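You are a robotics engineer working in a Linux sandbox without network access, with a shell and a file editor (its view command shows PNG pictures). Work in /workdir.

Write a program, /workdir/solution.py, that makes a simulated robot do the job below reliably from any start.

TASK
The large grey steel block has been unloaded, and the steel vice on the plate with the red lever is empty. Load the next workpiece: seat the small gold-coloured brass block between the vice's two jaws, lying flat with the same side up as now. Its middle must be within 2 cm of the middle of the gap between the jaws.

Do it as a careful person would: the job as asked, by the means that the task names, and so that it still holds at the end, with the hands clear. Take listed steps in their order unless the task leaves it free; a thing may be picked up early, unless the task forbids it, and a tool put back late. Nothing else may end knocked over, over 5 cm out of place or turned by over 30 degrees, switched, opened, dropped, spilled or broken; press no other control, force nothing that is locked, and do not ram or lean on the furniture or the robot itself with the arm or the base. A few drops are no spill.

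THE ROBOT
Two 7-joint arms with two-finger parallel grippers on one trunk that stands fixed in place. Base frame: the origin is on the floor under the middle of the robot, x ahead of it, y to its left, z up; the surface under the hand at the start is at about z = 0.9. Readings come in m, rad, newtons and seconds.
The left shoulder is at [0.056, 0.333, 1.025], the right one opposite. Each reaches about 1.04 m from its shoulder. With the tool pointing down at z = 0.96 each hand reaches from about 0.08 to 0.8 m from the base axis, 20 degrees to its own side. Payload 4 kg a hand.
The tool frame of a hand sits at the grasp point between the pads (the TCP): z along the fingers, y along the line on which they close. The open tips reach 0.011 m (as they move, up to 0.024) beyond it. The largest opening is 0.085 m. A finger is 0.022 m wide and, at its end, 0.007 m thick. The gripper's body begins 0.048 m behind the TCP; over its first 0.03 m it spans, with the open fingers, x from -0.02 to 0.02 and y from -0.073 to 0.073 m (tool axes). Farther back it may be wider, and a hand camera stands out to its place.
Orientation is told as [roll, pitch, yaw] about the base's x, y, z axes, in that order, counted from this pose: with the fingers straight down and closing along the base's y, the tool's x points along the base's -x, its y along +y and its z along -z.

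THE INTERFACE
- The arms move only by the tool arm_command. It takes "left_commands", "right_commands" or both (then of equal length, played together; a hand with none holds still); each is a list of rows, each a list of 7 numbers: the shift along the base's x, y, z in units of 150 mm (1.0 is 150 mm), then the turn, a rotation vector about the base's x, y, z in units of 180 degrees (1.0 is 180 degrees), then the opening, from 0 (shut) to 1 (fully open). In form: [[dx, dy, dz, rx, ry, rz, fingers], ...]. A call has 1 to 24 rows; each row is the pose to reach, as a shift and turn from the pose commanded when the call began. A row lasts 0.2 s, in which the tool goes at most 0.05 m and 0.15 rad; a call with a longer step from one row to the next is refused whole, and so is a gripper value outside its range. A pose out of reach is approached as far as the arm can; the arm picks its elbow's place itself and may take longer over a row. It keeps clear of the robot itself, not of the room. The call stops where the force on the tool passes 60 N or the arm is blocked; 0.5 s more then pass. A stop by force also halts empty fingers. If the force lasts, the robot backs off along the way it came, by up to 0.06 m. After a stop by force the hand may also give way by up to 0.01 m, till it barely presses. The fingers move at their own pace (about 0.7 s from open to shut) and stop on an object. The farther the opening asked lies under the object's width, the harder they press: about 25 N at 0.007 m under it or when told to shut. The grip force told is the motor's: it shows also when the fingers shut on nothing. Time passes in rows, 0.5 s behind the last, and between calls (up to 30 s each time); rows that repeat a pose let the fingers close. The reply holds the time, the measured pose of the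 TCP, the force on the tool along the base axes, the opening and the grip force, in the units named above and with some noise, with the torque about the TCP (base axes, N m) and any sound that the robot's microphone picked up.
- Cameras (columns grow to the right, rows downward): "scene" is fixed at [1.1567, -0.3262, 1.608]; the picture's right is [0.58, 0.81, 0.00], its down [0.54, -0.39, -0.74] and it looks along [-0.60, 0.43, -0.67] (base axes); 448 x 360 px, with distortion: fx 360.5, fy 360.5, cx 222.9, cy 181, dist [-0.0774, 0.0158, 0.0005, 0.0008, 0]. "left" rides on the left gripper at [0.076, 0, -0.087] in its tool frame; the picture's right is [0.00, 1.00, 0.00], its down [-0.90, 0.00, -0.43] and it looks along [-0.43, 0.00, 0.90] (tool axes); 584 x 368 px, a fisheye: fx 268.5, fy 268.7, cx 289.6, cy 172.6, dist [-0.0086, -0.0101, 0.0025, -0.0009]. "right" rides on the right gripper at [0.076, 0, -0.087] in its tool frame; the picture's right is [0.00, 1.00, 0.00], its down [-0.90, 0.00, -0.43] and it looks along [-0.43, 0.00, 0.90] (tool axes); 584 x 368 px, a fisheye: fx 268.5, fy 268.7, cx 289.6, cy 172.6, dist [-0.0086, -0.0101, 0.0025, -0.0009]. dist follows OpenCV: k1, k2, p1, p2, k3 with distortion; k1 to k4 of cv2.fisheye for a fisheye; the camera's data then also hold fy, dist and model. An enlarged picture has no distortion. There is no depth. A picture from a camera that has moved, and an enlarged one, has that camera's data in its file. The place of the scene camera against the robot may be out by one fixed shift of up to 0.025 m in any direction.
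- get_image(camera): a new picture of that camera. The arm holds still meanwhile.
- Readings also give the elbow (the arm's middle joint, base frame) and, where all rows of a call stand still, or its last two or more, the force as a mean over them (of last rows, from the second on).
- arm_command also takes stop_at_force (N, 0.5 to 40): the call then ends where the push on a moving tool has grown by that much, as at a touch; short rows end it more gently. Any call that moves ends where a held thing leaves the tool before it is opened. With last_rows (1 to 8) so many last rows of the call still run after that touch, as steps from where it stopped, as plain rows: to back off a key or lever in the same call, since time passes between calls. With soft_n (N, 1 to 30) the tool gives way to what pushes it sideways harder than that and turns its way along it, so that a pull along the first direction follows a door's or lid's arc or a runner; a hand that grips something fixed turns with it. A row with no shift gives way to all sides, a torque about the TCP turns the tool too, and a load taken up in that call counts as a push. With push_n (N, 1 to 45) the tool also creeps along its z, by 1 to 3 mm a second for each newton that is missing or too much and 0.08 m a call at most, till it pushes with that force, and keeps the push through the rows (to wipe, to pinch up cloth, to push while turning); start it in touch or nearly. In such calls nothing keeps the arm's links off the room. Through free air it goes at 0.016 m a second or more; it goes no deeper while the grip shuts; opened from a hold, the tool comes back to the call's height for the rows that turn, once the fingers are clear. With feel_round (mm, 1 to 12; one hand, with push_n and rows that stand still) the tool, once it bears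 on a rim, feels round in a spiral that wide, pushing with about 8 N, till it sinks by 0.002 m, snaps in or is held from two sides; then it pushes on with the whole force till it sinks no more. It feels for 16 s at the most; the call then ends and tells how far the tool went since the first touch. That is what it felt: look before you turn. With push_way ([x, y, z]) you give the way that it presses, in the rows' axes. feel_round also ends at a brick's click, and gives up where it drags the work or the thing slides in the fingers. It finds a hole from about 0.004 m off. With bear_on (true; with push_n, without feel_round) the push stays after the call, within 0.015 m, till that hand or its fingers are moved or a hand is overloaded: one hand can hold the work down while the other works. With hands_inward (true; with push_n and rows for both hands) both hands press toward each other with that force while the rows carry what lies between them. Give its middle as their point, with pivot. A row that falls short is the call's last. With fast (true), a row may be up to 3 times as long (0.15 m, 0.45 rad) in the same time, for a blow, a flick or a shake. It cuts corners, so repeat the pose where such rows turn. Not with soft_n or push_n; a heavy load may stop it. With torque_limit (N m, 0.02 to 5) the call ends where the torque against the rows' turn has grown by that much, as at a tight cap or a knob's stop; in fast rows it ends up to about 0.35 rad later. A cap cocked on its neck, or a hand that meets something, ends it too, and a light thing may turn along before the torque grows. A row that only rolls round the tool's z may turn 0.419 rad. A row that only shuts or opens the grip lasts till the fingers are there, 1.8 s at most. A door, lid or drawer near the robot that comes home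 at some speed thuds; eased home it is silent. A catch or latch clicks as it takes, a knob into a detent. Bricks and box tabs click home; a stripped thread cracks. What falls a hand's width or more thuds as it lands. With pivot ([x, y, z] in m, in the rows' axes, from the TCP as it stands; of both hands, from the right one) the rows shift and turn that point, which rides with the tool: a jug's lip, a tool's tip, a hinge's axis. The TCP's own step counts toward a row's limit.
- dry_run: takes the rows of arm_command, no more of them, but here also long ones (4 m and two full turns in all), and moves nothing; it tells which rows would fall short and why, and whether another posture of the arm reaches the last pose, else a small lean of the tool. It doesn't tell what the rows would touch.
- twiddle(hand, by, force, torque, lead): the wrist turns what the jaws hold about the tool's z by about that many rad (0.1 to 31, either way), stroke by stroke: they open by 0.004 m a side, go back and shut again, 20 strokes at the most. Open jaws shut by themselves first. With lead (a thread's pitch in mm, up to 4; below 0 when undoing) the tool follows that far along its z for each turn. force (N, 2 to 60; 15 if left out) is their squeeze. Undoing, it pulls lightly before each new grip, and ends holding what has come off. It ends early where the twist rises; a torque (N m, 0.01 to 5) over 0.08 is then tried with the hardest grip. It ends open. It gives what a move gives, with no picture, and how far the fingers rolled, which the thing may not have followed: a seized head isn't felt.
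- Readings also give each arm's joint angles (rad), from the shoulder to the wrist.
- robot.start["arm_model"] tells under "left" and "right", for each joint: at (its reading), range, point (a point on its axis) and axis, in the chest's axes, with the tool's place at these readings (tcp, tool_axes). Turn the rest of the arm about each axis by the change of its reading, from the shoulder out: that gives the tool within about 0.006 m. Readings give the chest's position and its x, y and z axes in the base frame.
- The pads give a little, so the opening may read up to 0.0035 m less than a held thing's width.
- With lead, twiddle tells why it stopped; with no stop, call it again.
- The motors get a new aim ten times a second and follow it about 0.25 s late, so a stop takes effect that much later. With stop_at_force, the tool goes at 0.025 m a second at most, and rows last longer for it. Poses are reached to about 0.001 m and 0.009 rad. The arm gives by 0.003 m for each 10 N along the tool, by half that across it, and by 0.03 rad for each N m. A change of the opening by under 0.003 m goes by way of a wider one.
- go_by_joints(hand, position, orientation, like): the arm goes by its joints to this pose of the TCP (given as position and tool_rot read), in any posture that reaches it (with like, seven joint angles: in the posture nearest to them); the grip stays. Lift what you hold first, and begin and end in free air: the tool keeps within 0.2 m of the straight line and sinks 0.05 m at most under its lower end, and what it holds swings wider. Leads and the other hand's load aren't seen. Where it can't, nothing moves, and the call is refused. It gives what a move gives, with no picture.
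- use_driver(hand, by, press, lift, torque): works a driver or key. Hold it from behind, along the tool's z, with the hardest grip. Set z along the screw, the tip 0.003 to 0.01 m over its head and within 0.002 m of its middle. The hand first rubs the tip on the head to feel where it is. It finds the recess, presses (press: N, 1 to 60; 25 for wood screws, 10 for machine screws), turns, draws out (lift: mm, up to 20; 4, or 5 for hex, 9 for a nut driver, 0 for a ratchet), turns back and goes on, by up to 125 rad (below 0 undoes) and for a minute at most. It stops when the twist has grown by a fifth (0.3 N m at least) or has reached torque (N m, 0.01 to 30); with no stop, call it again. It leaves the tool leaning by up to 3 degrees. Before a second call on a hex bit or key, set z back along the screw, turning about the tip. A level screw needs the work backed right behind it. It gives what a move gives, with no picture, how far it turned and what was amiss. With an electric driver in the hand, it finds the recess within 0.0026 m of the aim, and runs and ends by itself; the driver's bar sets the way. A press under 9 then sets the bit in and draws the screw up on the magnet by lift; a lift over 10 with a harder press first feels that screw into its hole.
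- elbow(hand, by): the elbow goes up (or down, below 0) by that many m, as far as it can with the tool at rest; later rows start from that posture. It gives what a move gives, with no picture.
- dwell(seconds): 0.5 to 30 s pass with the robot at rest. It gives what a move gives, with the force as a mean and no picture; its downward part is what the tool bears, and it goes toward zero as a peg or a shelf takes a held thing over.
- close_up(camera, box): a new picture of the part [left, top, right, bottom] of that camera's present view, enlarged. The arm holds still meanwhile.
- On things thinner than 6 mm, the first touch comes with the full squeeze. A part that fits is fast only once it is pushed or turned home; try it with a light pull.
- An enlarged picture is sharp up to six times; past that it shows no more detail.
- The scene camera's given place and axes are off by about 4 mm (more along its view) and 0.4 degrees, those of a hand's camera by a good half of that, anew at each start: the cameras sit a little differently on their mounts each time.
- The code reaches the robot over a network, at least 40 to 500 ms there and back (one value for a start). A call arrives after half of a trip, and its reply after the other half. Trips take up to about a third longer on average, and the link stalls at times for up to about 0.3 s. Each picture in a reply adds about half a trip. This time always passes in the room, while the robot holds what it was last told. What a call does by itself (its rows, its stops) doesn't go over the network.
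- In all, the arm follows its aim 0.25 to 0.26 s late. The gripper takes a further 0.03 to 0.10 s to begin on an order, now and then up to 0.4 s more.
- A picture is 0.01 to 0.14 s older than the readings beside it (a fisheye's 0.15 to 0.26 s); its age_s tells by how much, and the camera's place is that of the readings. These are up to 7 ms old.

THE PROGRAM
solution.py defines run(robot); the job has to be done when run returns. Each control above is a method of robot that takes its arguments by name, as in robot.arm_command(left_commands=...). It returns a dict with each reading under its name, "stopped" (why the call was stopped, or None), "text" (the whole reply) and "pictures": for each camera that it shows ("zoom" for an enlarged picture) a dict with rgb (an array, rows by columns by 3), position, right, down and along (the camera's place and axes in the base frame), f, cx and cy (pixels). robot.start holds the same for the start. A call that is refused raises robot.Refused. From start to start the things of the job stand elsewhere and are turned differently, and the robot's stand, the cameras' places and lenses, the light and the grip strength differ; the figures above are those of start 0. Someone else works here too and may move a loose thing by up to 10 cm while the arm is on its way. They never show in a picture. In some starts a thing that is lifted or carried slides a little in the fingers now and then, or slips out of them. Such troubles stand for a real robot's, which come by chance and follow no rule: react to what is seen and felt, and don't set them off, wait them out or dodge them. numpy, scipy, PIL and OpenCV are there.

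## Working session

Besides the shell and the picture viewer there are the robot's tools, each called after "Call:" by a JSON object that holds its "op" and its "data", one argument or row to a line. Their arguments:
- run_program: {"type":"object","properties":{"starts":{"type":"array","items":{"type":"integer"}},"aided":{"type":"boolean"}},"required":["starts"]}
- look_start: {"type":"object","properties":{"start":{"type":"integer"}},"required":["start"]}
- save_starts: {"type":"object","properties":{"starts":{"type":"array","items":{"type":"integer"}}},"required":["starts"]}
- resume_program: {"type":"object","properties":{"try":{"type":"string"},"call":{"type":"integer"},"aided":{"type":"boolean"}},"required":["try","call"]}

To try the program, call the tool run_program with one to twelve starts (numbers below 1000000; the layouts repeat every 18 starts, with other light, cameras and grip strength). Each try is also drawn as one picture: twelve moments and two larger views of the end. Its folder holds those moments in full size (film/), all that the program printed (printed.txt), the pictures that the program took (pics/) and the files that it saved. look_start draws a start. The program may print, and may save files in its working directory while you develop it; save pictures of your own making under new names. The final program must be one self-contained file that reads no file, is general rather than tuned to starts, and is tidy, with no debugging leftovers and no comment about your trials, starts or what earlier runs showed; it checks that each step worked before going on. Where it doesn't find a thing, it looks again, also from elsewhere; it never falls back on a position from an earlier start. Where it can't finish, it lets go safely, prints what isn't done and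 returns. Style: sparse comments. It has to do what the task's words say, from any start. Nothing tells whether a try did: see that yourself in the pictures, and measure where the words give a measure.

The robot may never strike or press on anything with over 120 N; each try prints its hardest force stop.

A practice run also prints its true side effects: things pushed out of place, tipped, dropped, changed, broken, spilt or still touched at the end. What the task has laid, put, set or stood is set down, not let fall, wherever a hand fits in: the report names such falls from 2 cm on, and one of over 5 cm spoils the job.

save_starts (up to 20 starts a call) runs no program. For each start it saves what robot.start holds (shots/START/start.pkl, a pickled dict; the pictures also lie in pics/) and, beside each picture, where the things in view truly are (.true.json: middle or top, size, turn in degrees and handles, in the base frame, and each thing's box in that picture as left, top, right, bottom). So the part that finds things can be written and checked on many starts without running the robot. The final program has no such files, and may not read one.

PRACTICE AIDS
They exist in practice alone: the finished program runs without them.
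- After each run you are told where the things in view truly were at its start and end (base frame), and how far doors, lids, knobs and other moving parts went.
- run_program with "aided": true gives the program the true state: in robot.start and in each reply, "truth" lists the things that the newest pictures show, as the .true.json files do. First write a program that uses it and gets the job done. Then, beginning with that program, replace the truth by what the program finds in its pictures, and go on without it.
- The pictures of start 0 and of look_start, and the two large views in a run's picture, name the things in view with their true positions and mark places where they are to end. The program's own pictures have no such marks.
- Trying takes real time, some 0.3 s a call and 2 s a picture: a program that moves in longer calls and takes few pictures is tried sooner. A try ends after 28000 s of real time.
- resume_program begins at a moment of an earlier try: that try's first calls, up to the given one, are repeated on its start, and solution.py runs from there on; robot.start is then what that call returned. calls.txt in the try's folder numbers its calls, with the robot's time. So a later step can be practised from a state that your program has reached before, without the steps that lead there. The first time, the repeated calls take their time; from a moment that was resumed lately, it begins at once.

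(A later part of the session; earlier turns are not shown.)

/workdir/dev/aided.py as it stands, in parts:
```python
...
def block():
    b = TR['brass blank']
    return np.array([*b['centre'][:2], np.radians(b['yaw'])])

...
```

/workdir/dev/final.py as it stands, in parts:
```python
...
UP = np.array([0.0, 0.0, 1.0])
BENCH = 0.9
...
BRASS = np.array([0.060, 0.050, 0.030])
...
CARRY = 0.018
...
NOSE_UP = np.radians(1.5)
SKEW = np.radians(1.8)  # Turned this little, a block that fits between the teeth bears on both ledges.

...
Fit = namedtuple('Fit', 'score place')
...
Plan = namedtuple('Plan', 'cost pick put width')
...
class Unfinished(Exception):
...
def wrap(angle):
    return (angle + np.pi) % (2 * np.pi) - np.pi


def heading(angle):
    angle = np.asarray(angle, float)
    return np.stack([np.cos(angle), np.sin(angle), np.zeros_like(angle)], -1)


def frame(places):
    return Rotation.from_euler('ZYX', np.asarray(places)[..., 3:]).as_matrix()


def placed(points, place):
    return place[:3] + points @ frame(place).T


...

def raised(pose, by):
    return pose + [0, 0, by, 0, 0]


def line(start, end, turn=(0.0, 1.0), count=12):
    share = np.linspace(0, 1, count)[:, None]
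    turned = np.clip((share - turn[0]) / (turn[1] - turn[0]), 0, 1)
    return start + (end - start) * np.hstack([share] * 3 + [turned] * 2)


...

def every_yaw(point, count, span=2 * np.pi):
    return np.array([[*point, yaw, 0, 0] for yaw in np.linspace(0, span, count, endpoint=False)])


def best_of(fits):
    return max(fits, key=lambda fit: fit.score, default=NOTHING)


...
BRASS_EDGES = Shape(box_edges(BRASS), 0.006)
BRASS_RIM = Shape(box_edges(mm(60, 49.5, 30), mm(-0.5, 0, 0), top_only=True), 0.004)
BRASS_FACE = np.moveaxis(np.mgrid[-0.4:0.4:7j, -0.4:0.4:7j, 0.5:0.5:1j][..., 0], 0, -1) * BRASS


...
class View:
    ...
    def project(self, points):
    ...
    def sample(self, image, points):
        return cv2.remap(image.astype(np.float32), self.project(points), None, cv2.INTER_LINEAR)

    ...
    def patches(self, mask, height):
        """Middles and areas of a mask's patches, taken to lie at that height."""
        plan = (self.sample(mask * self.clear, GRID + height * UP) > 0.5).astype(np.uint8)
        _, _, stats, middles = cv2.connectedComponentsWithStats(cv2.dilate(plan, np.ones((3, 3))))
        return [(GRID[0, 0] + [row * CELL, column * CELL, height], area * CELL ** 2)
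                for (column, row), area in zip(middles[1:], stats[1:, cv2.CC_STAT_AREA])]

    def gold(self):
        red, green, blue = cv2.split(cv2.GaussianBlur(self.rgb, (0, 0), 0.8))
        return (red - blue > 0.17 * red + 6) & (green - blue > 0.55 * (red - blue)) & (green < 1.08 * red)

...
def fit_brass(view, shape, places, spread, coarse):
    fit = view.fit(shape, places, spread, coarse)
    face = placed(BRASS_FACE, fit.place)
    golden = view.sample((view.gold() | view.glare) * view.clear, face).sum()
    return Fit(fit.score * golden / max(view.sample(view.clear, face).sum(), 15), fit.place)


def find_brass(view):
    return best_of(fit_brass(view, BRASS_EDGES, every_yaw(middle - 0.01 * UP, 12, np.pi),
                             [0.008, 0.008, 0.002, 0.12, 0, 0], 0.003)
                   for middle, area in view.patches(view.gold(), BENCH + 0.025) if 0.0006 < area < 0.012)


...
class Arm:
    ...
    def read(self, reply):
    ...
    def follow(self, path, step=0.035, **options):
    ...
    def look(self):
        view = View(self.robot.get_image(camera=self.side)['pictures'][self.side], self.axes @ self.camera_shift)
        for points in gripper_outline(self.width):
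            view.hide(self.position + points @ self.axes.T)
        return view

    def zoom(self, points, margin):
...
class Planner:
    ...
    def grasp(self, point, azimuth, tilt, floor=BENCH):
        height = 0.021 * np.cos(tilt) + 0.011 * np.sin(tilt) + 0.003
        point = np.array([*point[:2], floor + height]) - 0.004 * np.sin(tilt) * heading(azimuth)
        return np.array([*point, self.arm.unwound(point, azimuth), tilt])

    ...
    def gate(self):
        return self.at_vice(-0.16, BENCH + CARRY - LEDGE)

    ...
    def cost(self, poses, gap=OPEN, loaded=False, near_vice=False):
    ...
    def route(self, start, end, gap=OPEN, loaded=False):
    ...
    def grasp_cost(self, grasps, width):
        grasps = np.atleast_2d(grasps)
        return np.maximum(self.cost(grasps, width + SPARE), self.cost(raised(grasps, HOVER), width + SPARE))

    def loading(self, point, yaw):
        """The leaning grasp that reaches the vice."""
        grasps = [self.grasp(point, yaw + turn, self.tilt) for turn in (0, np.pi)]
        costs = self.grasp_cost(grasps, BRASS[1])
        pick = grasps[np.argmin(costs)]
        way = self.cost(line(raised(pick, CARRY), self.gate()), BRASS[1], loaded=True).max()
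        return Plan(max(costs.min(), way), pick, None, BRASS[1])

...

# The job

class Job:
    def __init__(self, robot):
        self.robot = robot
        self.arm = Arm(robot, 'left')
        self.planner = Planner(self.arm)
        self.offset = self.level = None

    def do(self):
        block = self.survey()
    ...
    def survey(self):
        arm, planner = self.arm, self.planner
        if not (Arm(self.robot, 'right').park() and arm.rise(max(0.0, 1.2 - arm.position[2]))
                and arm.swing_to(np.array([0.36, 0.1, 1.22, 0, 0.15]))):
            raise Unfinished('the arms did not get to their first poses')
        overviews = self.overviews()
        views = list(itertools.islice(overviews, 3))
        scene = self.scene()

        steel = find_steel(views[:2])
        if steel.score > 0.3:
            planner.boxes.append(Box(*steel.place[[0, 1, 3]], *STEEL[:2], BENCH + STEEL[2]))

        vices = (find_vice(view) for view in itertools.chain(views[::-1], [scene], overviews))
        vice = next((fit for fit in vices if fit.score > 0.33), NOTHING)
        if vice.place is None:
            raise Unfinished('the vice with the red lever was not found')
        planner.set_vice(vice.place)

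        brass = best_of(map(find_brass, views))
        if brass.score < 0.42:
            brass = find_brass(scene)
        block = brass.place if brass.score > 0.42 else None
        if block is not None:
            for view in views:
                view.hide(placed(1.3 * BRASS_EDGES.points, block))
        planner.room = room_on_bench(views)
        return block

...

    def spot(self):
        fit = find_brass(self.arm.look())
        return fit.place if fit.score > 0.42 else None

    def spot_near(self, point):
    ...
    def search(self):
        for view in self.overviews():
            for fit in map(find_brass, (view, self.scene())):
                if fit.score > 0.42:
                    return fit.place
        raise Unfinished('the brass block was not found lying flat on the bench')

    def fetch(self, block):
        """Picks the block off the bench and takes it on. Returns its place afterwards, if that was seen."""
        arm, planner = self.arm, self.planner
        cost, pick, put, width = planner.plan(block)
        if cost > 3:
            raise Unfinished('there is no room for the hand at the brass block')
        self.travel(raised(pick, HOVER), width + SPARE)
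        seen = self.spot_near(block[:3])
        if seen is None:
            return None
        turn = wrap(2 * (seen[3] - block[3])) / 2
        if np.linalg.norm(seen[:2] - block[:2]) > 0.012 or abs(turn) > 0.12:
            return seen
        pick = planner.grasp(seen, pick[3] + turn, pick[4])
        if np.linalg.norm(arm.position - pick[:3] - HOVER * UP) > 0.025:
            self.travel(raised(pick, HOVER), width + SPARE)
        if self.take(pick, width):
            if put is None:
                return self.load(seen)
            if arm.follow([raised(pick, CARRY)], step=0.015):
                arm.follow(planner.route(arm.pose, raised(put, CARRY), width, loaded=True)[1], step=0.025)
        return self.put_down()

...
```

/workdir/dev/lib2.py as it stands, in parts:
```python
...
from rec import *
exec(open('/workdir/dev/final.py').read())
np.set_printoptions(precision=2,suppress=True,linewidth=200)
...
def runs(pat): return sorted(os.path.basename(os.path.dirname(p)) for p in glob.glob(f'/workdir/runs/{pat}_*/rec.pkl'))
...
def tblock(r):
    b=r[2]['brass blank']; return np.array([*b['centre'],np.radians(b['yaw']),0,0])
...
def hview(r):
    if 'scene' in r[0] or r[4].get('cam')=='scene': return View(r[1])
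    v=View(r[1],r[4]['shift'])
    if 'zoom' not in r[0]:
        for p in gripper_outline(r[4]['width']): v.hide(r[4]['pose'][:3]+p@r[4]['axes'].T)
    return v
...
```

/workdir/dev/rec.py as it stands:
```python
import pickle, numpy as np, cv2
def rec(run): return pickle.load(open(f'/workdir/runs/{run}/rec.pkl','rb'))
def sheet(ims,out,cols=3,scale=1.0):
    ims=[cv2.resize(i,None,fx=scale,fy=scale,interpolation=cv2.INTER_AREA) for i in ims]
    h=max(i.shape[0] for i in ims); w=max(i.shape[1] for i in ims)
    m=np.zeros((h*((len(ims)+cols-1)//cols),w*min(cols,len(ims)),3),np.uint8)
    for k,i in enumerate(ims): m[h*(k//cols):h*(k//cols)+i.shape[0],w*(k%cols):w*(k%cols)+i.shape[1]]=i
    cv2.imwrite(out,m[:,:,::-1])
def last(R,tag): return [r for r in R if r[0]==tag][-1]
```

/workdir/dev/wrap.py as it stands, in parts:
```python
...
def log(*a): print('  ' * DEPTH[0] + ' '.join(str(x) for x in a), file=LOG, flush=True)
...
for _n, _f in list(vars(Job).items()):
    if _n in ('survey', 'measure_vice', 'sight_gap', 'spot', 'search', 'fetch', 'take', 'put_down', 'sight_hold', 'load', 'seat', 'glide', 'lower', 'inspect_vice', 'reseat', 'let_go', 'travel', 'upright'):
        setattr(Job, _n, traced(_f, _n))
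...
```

View /workdir/runs/014_start43/film.png

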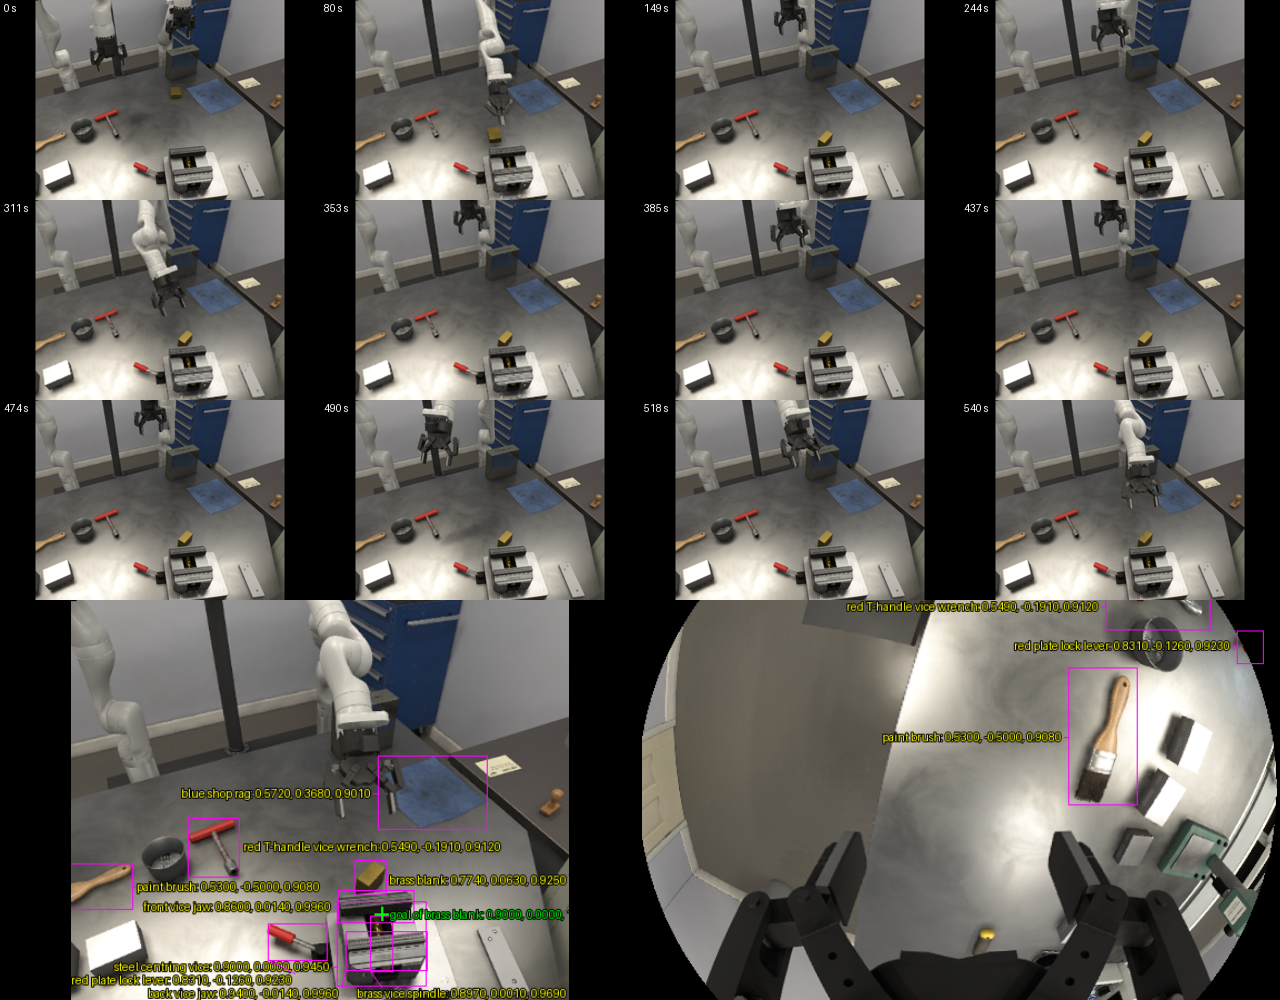

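```bash
cd /workdir/dev; cat > t13.py <<'E'
from lib2 import *
ims=[]
for run,tags in (('014_start43',['46_left','48_left','50_left','52_left']),('014_start39',['47_left','49_left','51_left','55_left','57_left'])):
    D={r[0]:r for r in rec(run)}
    for t in tags:
        r=D[t]; v=hview(r); c=v.project(np.array(r[2]['brass blank']['centre'])).astype(int)
        l=int(np.clip(c[0]-70,0,584-140)); tp=int(np.clip(c[1]-70,0,368-140))
        ims.append(cv2.resize(r[1]['rgb'][tp:tp+140,l:l+140],None,fx=3,fy=3,interpolation=cv2.INTER_CUBIC))
sheet(ims,'/tmp/a.png',4)
# texture of top faces
ims=[]
for run in runs('014')[:12]:
    R=[r for r in rec(run) if 'zoom' in r[0] and r[4]['where'][-1]=='sight_hold']
    r=R[0]; g=r[1]['rgb'].astype(np.float32).mean(2)
    h=cv2.GaussianBlur(g,(0,0),1.2)/cv2.GaussianBlur(g,(0,0),10)
    ims.append(np.dstack([np.clip(128+(h-1)*2500,0,255).astype(np.uint8)]*3))
sheet(ims,'/tmp/b.png',4,0.75)
E
python3 t13.py
```

```text
(no output)
```

View /tmp/a.png

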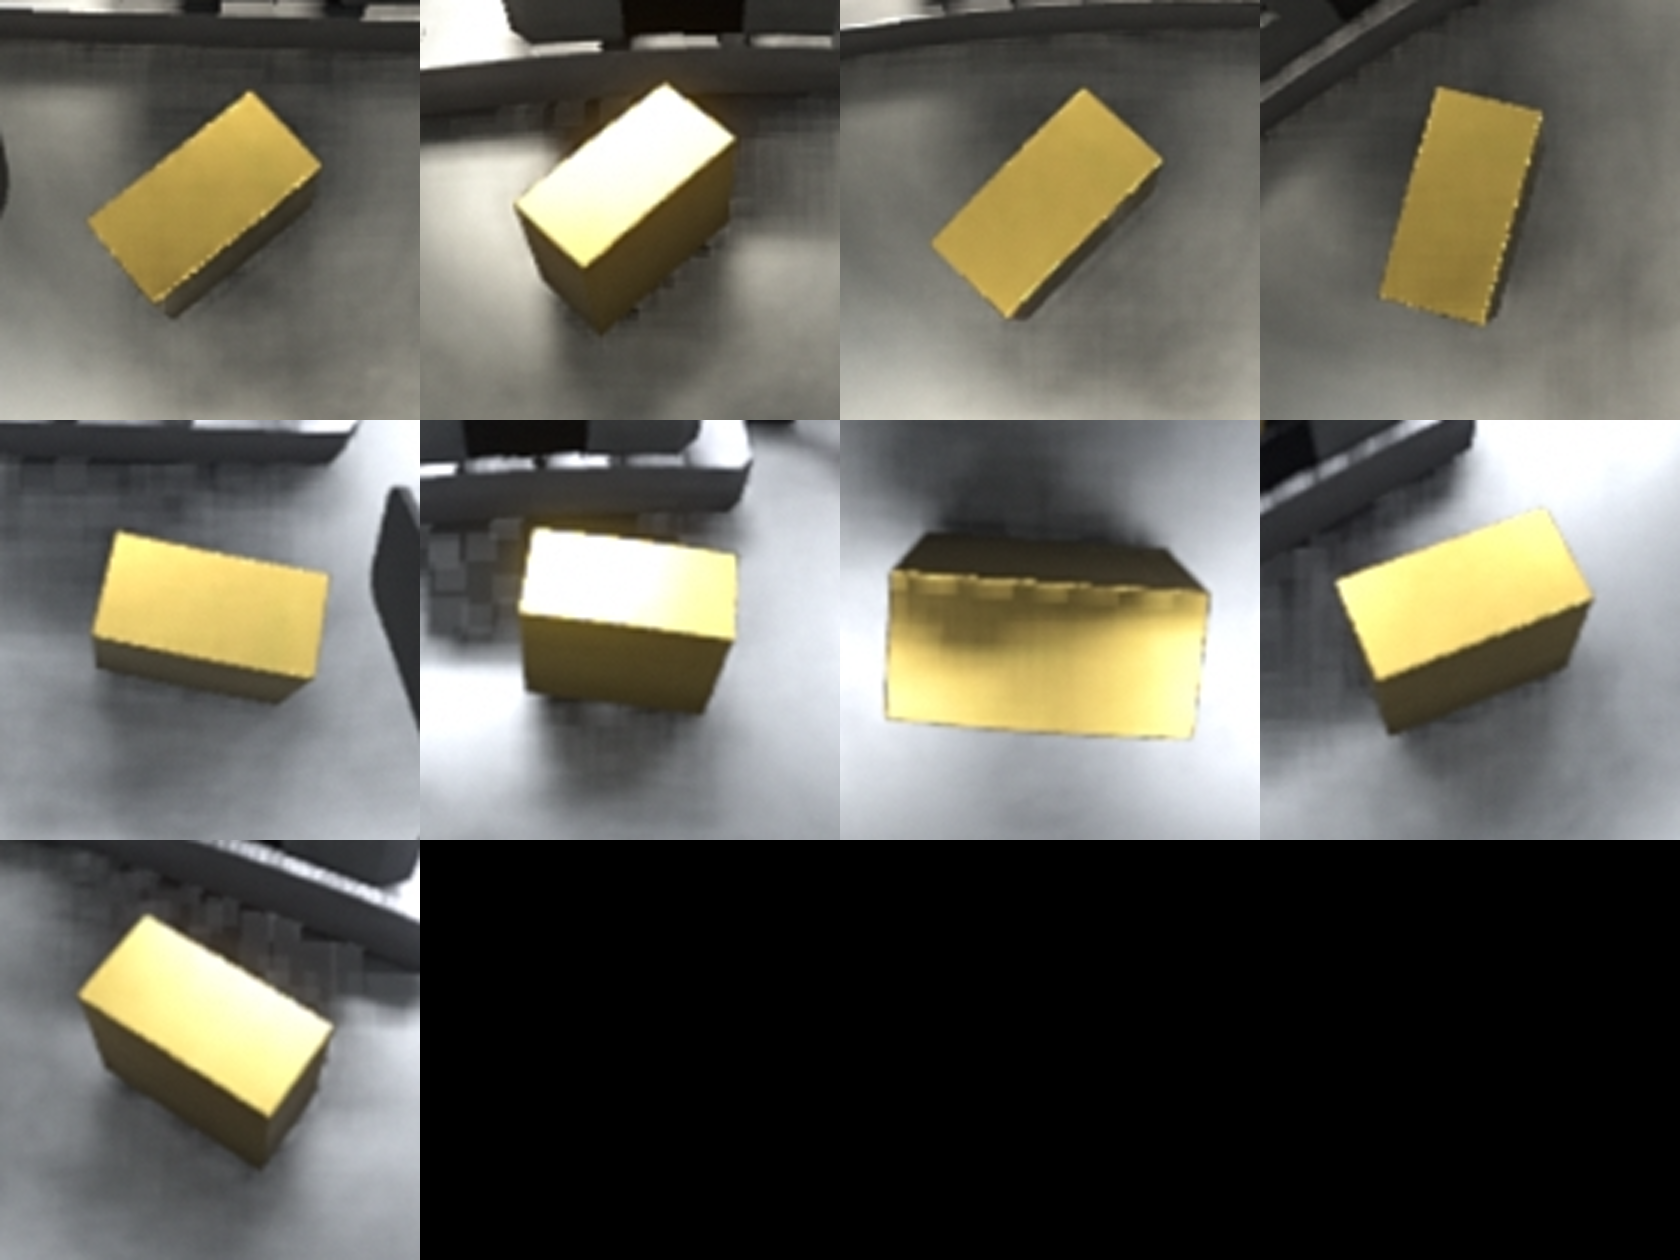

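View /tmp/b.png

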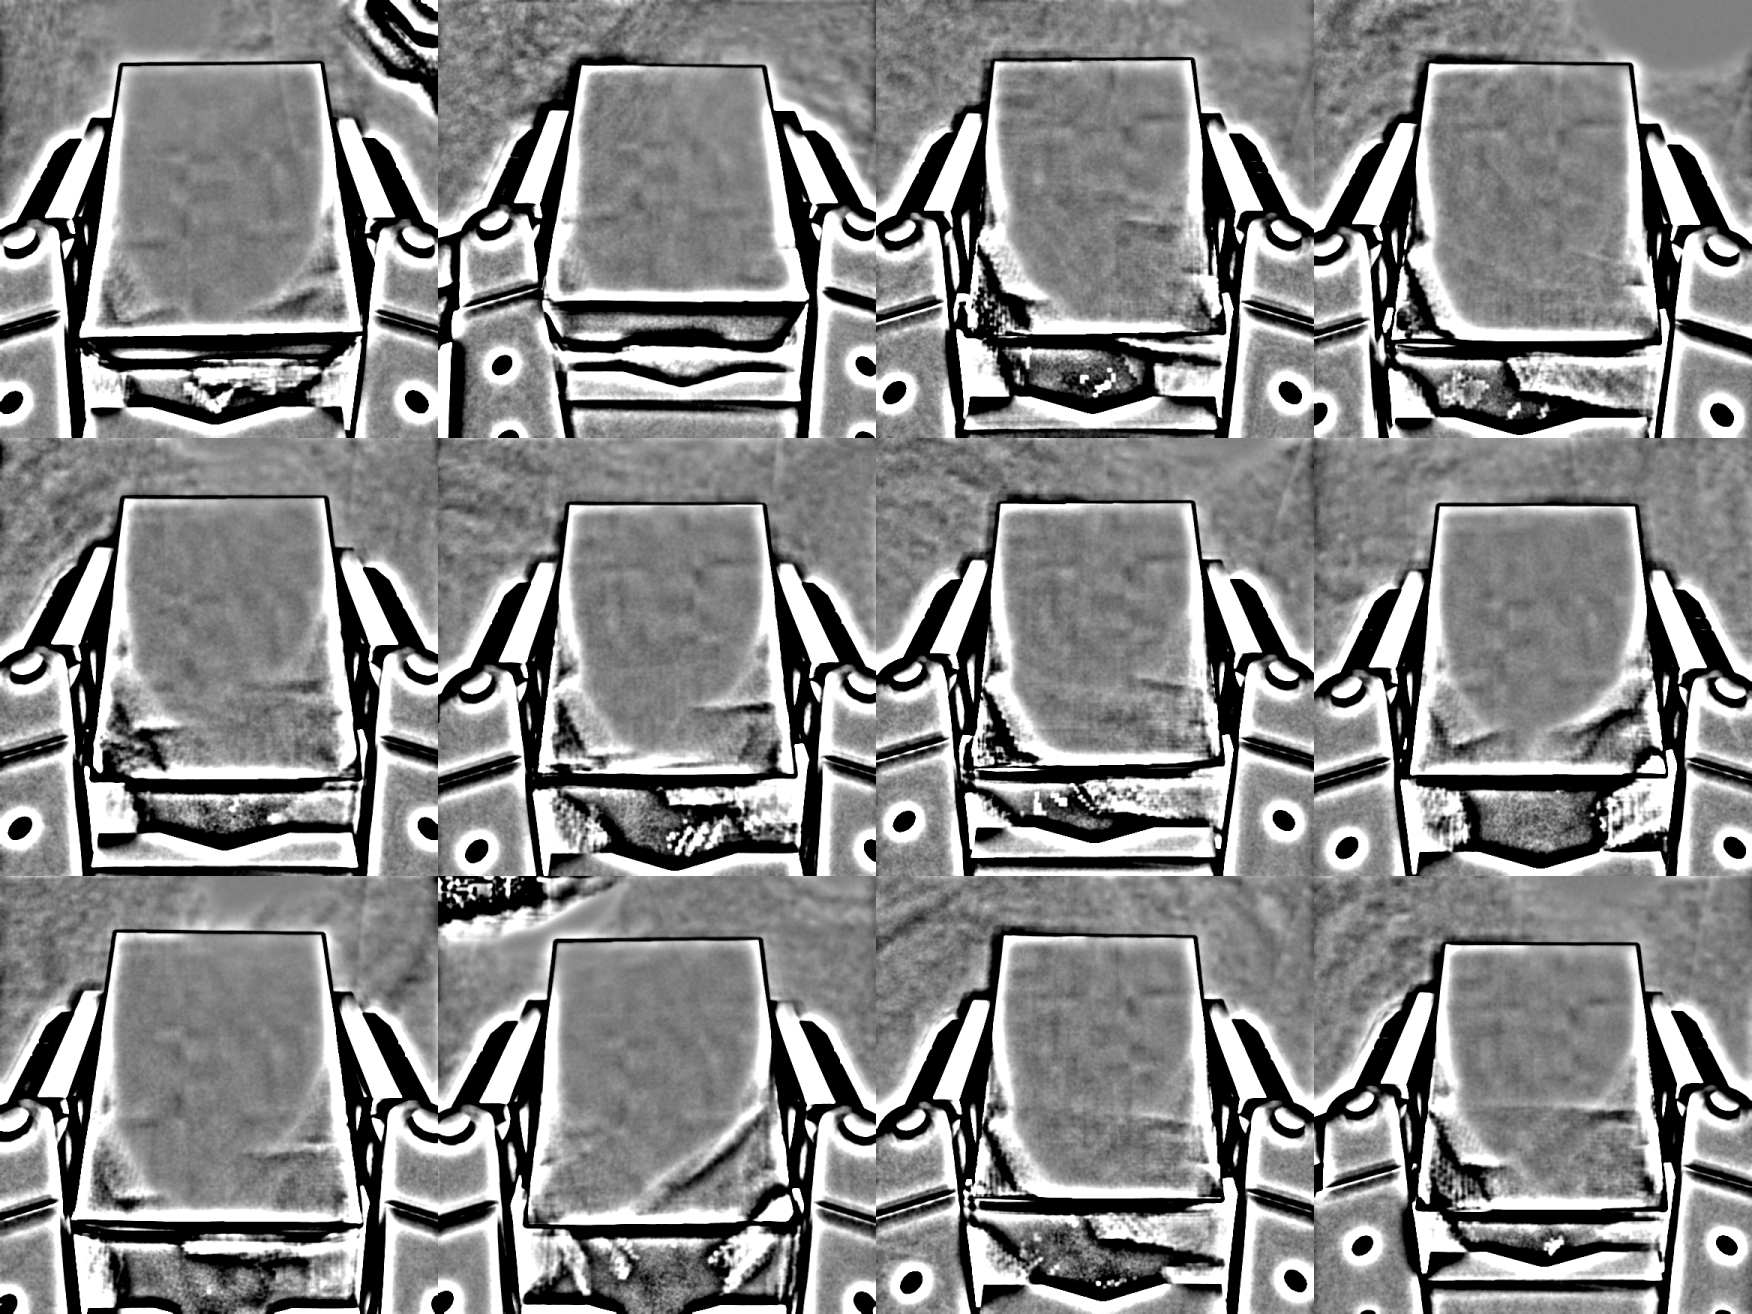

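```bash
cd /workdir/dev; cat > t14.py <<'E'
from lib2 import *
import pickle
G=np.moveaxis(np.mgrid[0.5:-0.5:120j,0.5:-0.5:100j,0.5:0.5:1j][...,0],0,-1)*BRASS
def pattern(v,place,s1=1.0,s2=5):
    g=np.log(v.sample(cv2.GaussianBlur(v.picture['rgb'].astype(np.float32).mean(2),(0,0),1.0),placed(G,place))+10)[6:-6,6:-6]
    h=cv2.GaussianBlur(g,(0,0),s1)-cv2.GaussianBlur(g,(0,0),s2)
    return h
out=[]
for run in runs('01[34]'):
    for r in rec(run):
        if 'zoom' in r[0] and r[4]['where'][-1] in('sight_hold','inspect_vice') and r[2]['brass blank']['tilt']<3:
            v=hview(r); T=tblock(r); flip=abs(wrap(T[3]-r[4]['pose'][3]))>1.5
            if flip: T[3]+=np.pi
            f=fit_brass(v,BRASS_RIM,T,[0.004,0.004,0.003,0.02,0.02,0],0.002)
            p=pattern(v,f.place)
            if flip: p=p[::-1,::-1]
            out.append((run,r[0],r[4]['where'][-2:],f,p))
pickle.dump([(a,b,c,f.score,f.place,p) for a,b,c,f,p in out],open('/tmp/pat.pkl','wb'))
first={}
for o in out: first.setdefault(o[0],o)
ims=[np.dstack([cv2.resize(np.clip(128+o[4]*9000,0,255).astype(np.uint8),None,fx=2.5,fy=2.5)]*3) for o in first.values()]
mean=np.median([o[4] for o in out],0)
ims.append(np.dstack([cv2.resize(np.clip(128+mean*15000,0,255).astype(np.uint8),None,fx=2.5,fy=2.5)]*3))
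sheet(ims,'/tmp/b.png',6)
E
time python3 t14.py
```

```text
real	0m38.683s
user	1m10.743s
sys	0m0.369s
```

View /tmp/b.png

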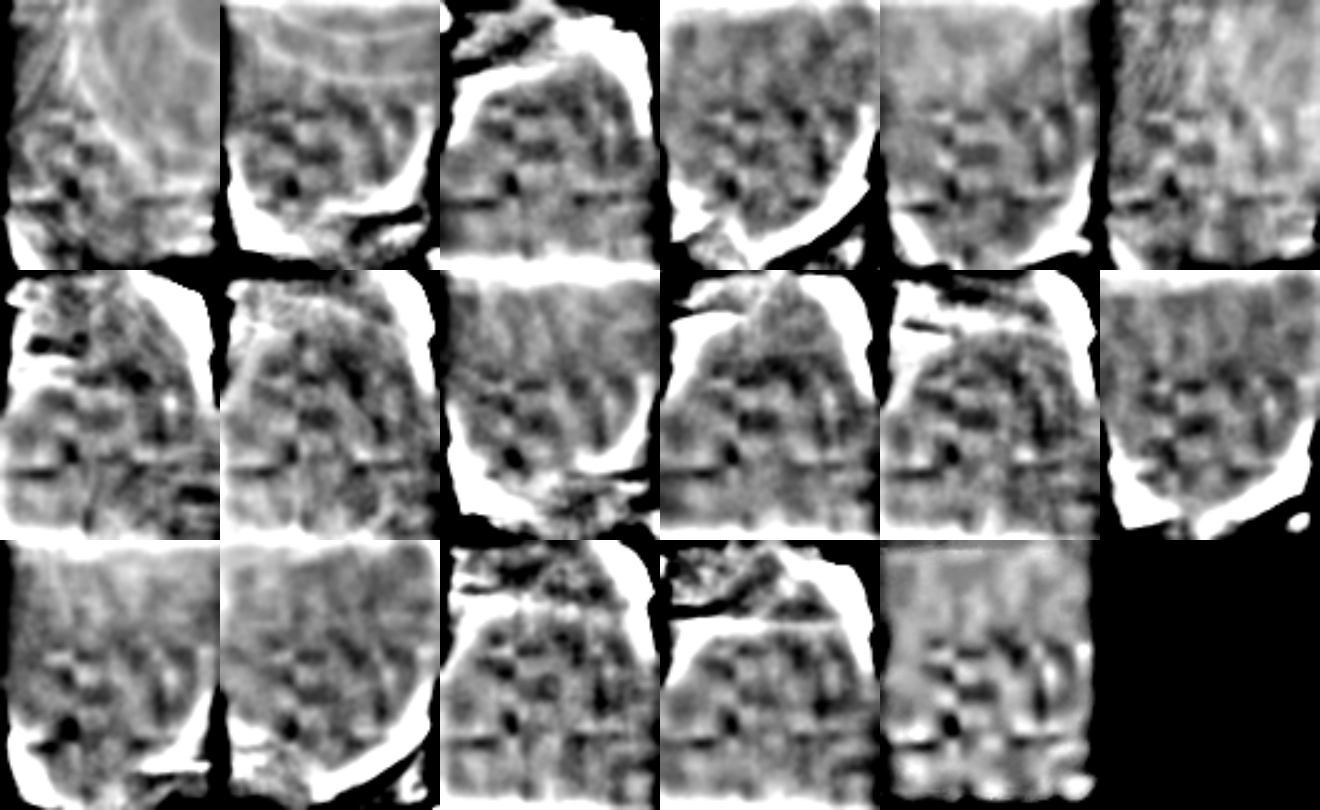

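```bash
cd /workdir/dev; cp final.py final_v1.py; python3 - <<'E'
s=open('final.py').read()
def rep(a,b,n=1):
    global s
    assert s.count(a)>=1,a
    s=s.replace(a,b)
rep("""SKEW = np.radians(1.8)""","""FLAT, ON_SIDE, ON_END, UPSIDE_DOWN = np.radians([[0, 0], [0, 90], [90, 0], [0, 180]])
SKEW = np.radians(1.8)""")
rep("""def every_yaw(point, count, span=2 * np.pi):
    return np.array([[*point, yaw, 0, 0] for yaw in np.linspace(0, span, count, endpoint=False)])
""","""def every_yaw(point, count, span=2 * np.pi, stance=FLAT):
    return np.array([[*point, yaw, *stance] for yaw in np.linspace(0, span, count, endpoint=False)])


def extent(stance):
    \"\"\"Length, width and height of the brass block at that pitch and roll.\"\"\"
    return np.abs(frame([0, 0, 0, 0, *stance]).round()) @ BRASS
""")
rep("""BRASS_FACE = np.moveaxis(np.mgrid[-0.4:0.4:7j, -0.4:0.4:7j, 0.5:0.5:1j][..., 0], 0, -1) * BRASS
""","""BRASS_CORE = np.mgrid[-0.4:0.4:5j, -0.4:0.4:5j, -0.4:0.4:4j].reshape(3, 10, 10).T * BRASS
""")
rep("""    face = placed(BRASS_FACE, fit.place)
    golden = view.sample((view.gold() | view.glare) * view.clear, face).sum()
    return Fit(fit.score * golden / max(view.sample(view.clear, face).sum(), 15), fit.place)
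""","""    core = placed(BRASS_CORE, fit.place)
    golden = view.sample((view.gold() | view.glare) * view.clear, core).sum()
    return Fit(fit.score * golden / max(view.sample(view.clear, core).sum(), 30), fit.place)
""")
rep("""def find_brass(view):
    return best_of(fit_brass(view, BRASS_EDGES, every_yaw(middle - 0.01 * UP, 12, np.pi),
                             [0.008, 0.008, 0.002, 0.12, 0, 0], 0.003)
                   for middle, area in view.patches(view.gold(), BENCH + 0.025) if 0.0006 < area < 0.012)
""","""def find_brass(view, stances=(FLAT, ON_SIDE, ON_END)):
    fits = []
    for stance in stances:
        height = extent(stance)[2]
        for middle, area in view.patches(view.gold(), BENCH + 0.8 * height):
            if 0.0006 < area < 0.012:
                places = every_yaw(middle - 0.3 * height * UP, 12, np.pi, stance)
                fits.append(fit_brass(view, BRASS_EDGES, places, [0.008, 0.008, 0.002, 0.12, 0, 0], 0.003))
    return best_of(fits)
""")
rep("""        brass = best_of(map(find_brass, views))
        if brass.score < 0.42:
            brass = find_brass(scene)""","""        brass = best_of(find_brass(view, [FLAT]) for view in views)
        if brass.score < 0.42:
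            brass = find_brass(scene, [FLAT])""")
rep("""        height = 0.021 * np.cos(tilt) + 0.011 * np.sin(tilt) + 0.003
        point = np.array([*point[:2], floor + height]) - 0.004 * np.sin(tilt) * heading(azimuth)""",
"""        point = np.array([*point[:2], floor + lowest_grip(tilt)]) - 0.004 * np.sin(tilt) * heading(azimuth)""")
rep("""def raised(pose, by):""","""def lowest_grip(tilt):
    return 0.021 * np.cos(tilt) + 0.011 * np.abs(np.sin(tilt)) + 0.003


def raised(pose, by):""")
a=s.index("    def loading(self, point, yaw):"); b=s.index("# The job")
s=s[:a]+'''    def loading(self, block):
        """The leaning grasp that reaches the vice."""
        grasps = [self.grasp(block, block[3] + turn, self.tilt) for turn in (0, np.pi)]
        costs = self.grasp_cost(grasps, BRASS[1])
        pick = grasps[np.argmin(costs)]
        way = self.cost(line(raised(pick, CARRY), self.gate()), BRASS[1], loaded=True).max()
        return Plan(max(costs.min(), way), pick, None, BRASS[1])

    def rolling(self, block):
        """The quarter turn on the spot that brings the block's own top side further up."""
        plans, size, top = [], extent(block[4:]), frame(block)[:, 2]
        for quarter, (first, last) in itertools.product(range(4), np.radians([[62, -28], [-28, 62]])):
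            azimuth, width = block[3] + quarter * np.pi / 2, size[1 - quarter % 2]
            rising = np.sign(last - first) * heading(azimuth)
            if top @ rising > 0.5 or top[2] < -0.5:
                middle = block[:3] + (lowest_grip(last) - size[quarter % 2] / 2) * rising
                pick, put = (self.grasp(middle + 0.004 * np.sin(tilt) * heading(azimuth), azimuth, tilt)
                             for tilt in (first, last))
                plans.append(Plan(self.grasp_cost([pick, put], width).max(), pick, put, width))
        return min(plans, key=lambda plan: plan.cost)

    def staging_spots(self, block, yaws):
        for across, aside, yaw in itertools.product(np.arange(0.17, 0.36, 0.03), np.arange(-0.16, 0.09, 0.04), yaws):
            point = placed(np.array([-across, aside * self.arm.sign, 0]), self.vice)
            yield np.array([*point[:2], block[2], self.vice[3] + yaw * self.arm.sign, *block[4:]])

    def plan(self, block):
        """Loads or rights the block where it lies, or else moves it to a spot where that can be done."""
        upright = frame(block)[2, 2] > 0.5
        step = self.loading if upright else self.rolling
        direct = step(block)
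        if direct.cost < 0.7:
            return direct
        yaws = np.add.outer([0, np.pi], [-0.25, 0, 0.25, 0.5]).ravel() if upright else np.arange(12) * np.pi / 6
        spots, options = [(step(spot).cost, spot) for spot in self.staging_spots(block, yaws)], []
        for quarter, lean in itertools.product(range(4), np.radians([0, 12, 24, 36, 48])):
            width, turn = extent(block[4:])[1 - quarter % 2], quarter * np.pi / 2
            pick = self.grasp(block, block[3] + turn, lean)
            first = self.grasp_cost(pick, width)[0]
            puts = [self.grasp(spot, spot[3] + turn, lean) for _, spot in spots]
            for (later, _), put, second in zip(spots, puts, self.grasp_cost(puts, width)):
                total = first + second + later + 0.03 * abs(put[3] - pick[3]) + 0.1 * abs(lean - 0.4)
                options.append((total, Plan(max(first, second, later), pick, put, width)))
        plans = [(direct.cost - 0.2, direct)]
        for total, plan in sorted(options, key=lambda option: option[0])[:40]:
            way = self.route(raised(plan.pick, CARRY), raised(plan.put, CARRY), plan.width, loaded=True)[0]
            plans.append((total + max(0.0, way - plan.cost), plan._replace(cost=max(plan.cost, way))))
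        return min(plans, key=lambda option: option[0])[1]


'''+s[b:]
rep("""        self.offset = self.level = None
""","""        self.offset = self.level = None
        self.top = UP
""")
rep("""    def spot(self):
        fit = find_brass(self.arm.look())
        return fit.place if fit.score > 0.42 else None
""","""    def oriented(self, fit):
        \"\"\"The place of a fit, turned so that the block's own top side faces the way it is thought to.\"\"\"
        if fit.score < 0.42:
            return None
        place = fit.place.copy()
        if frame(place)[:, 2] @ self.top < 0:
            place[5 if frame(place)[2, 2] > 0.5 else 3] += np.pi
        self.top = frame(place)[:, 2]
        return place

    def spot(self):
        return self.oriented(find_brass(self.arm.look()))
""")
rep("""                if fit.score > 0.42:
                    return fit.place
        raise Unfinished('the brass block was not found lying flat on the bench')""","""                if fit.score > 0.42:
                    return self.oriented(fit)
        raise Unfinished('the brass block was not found on the bench')""")
rep("""        if np.linalg.norm(seen[:2] - block[:2]) > 0.012 or abs(turn) > 0.12:
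            return seen
        pick = planner.grasp(seen, pick[3] + turn, pick[4])
""","""        if np.linalg.norm(seen[:2] - block[:2]) > 0.012 or abs(turn) > 0.12 or np.any(seen[4:] != block[4:]):
            return seen
        pick = pick + [*(seen - block)[:2], 0, turn, 0]
""")
rep("""            if arm.follow([raised(pick, CARRY)], step=0.015):
                arm.follow(planner.route(arm.pose, raised(put, CARRY), width, loaded=True)[1], step=0.025)
""","""            top = self.top @ arm.axes
            if arm.follow([raised(pick, CARRY)], step=0.015):
                arm.follow(planner.route(arm.pose, raised(put, CARRY), width, loaded=True)[1], step=0.025)
            self.top = arm.axes @ top
""")
open('final.py','w').write(s)
E
cat > exp1.py <<'E'

_i2 = Job.__init__
def _n2(self, robot): _i2(self, robot); self.top = -UP
Job.__init__ = _n2
_spot = Job.spot
def spot(self):
    b = _spot(self)
    if b is not None: self.arm.zoom(placed(BRASS_EDGES.points, b), 15)
    return b
Job.spot = spot
_sv = Job.survey
def sv(self):
    b = _sv(self); b[5] = np.pi; return b
Job.survey = sv
E
sed -i "s/'upright'/'oriented'/" wrap.py
cat final.py wrap.py exp1.py > ../solution.py
```

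```text
(no output)
```

Call:
{"op": "run_program", "data": {
  "starts": [38,45],
  "aided": true
}}

```text
start 38: the program ran to its end; ended at 260 s after 123 calls; force stops 0; side effects: blank tipped; picture: runs/015_start38/film.png
truly, at the start (base frame, m): brass blank middle [0.623, 0.014, 0.915], turned -126.0 degrees; vice jaws top [0.9, 0.05, 1.012], turned -109.0 degrees; large grey steel block middle [0.33, 0.35, 0.983], turned -90.0 degrees; red T-handle vice wrench middle [0.58, -0.201, 0.912], turned -85.0 degrees; swarf tin middle [0.571, -0.32, 0.925], turned -90.0 degrees; swarf curl middle [0.564, -0.323, 0.909], turned -93.0 degrees; swarf curl middle [0.591, -0.323, 0.909], turned -81.0 degrees; blue shop rag middle [0.572, 0.418, 0.901]; paint brush middle [0.561, -0.51, 0.908], turned -82.0 degrees
truly, at the end (base frame, m): brass blank middle [0.899, 0.05, 1.027], turned -17.0 degrees; vice jaws top [0.9, 0.05, 1.012], turned -109.0 degrees; front vice jaw middle [0.86, 0.064, 0.996], slid to 0.0004 (shut -0.012, open 0.022); brass vice spindle middle [0.897, 0.051, 0.969], turned to -65.0 degrees (shut -3960.0, open 2160.0); steel centring vice middle [0.9, 0.05, 0.945], turned -109.0 degrees; back vice jaw middle [0.94, 0.036, 0.996], slid to 0.0004 (shut -0.012, open 0.022); red plate lock lever middle [0.831, -0.076, 0.923], turned to 0.0 degrees (shut 0.0, open 60.0); blue shop rag middle [0.572, 0.418, 0.901]; red T-handle vice wrench middle [0.58, -0.201, 0.912], turned -85.0 degrees; paint brush middle [0.561, -0.51, 0.908], turned -82.0 degrees
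truly, parts that move: front vice jaw slides from -12 (shut) to 22 (open) mm: 0.4 at the start, 0.4 to 0.4 on the way, 0.4 at the end; brass vice spindle turns from -3960 (shut) to 2160 (open) degrees: -65 at the start, -65 to -65 on the way, -65 at the end; red plate lock lever turns from 0 (shut) to 60 (open) degrees: 0 at the start, 0 to 0 on the way, 0 at the end; back vice jaw slides from -12 (shut) to 22 (open) mm: 0.4 at the start, 0.4 to 0.4 on the way, 0.4 at the end
STOP 79 ['load'] stopped in row 14 (left hand): the held thing left the tool; the commanded pose is now the
INSPECT [-0.54 -0.39 -1.36] [-16.9   0.4  -0. ]
The brass block is seated between the jaws.

start 45: the program ran to its end; ended at 207 s after 98 calls; force stops 0; side effects: blank tipped; picture: runs/015_start45/film.png
truly, at the start (base frame, m): brass blank middle [0.36, 0.0, 0.915], turned -98.0 degrees; vice jaws top [0.9, 0.05, 1.012], turned -109.0 degrees; red T-handle vice wrench middle [0.549, -0.147, 0.912], turned -85.0 degrees; swarf tin middle [0.54, -0.266, 0.925], turned -90.0 degrees; swarf curl middle [0.533, -0.269, 0.909], turned -93.0 degrees; swarf curl middle [0.547, -0.266, 0.909], turned -87.0 degrees; swarf curl middle [0.56, -0.269, 0.909], turned -81.0 degrees; large grey steel block middle [0.33, 0.35, 0.983], turned -90.0 degrees; paint brush middle [0.53, -0.456, 0.908], turned -82.0 degrees; aluminium blank middle [0.71, -0.386, 0.92], turned -86.0 degrees
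truly, at the end (base frame, m): brass blank middle [0.901, 0.05, 1.027], turned -17.0 degrees; vice jaws top [0.9, 0.05, 1.012], turned -109.0 degrees; front vice jaw middle [0.86, 0.064, 0.996], slid to 0.0004 (shut -0.012, open 0.022); brass vice spindle middle [0.897, 0.051, 0.969], turned to -65.0 degrees (shut -3960.0, open 2160.0); steel centring vice middle [0.9, 0.05, 0.945], turned -109.0 degrees; back vice jaw middle [0.94, 0.036, 0.996], slid to 0.0004 (shut -0.012, open 0.022); red plate lock lever middle [0.831, -0.076, 0.923], turned to 0.0 degrees (shut 0.0, open 60.0); red T-handle vice wrench middle [0.549, -0.147, 0.912], turned -85.0 degrees; blue shop rag middle [0.572, 0.418, 0.901]; paint brush middle [0.53, -0.456, 0.908], turned -82.0 degrees
truly, parts that move: front vice jaw slides from -12 (shut) to 22 (open) mm: 0.4 at the start, 0.4 to 0.4 on the way, 0.4 at the end; brass vice spindle turns from -3960 (shut) to 2160 (open) degrees: -65 at the start, -65 to -65 on the way, -65 at the end; red plate lock lever turns from 0 (shut) to 60 (open) degrees: 0 at the start, 0 to 0 on the way, 0 at the end; back vice jaw slides from -12 (shut) to 22 (open) mm: 0.4 at the start, 0.4 to 0.4 on the way, 0.4 at the end
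INSPECT [ 1.22  0.89 -0.43] [-16.7   0.8  -0. ]
The brass block is seated between the jaws.
```

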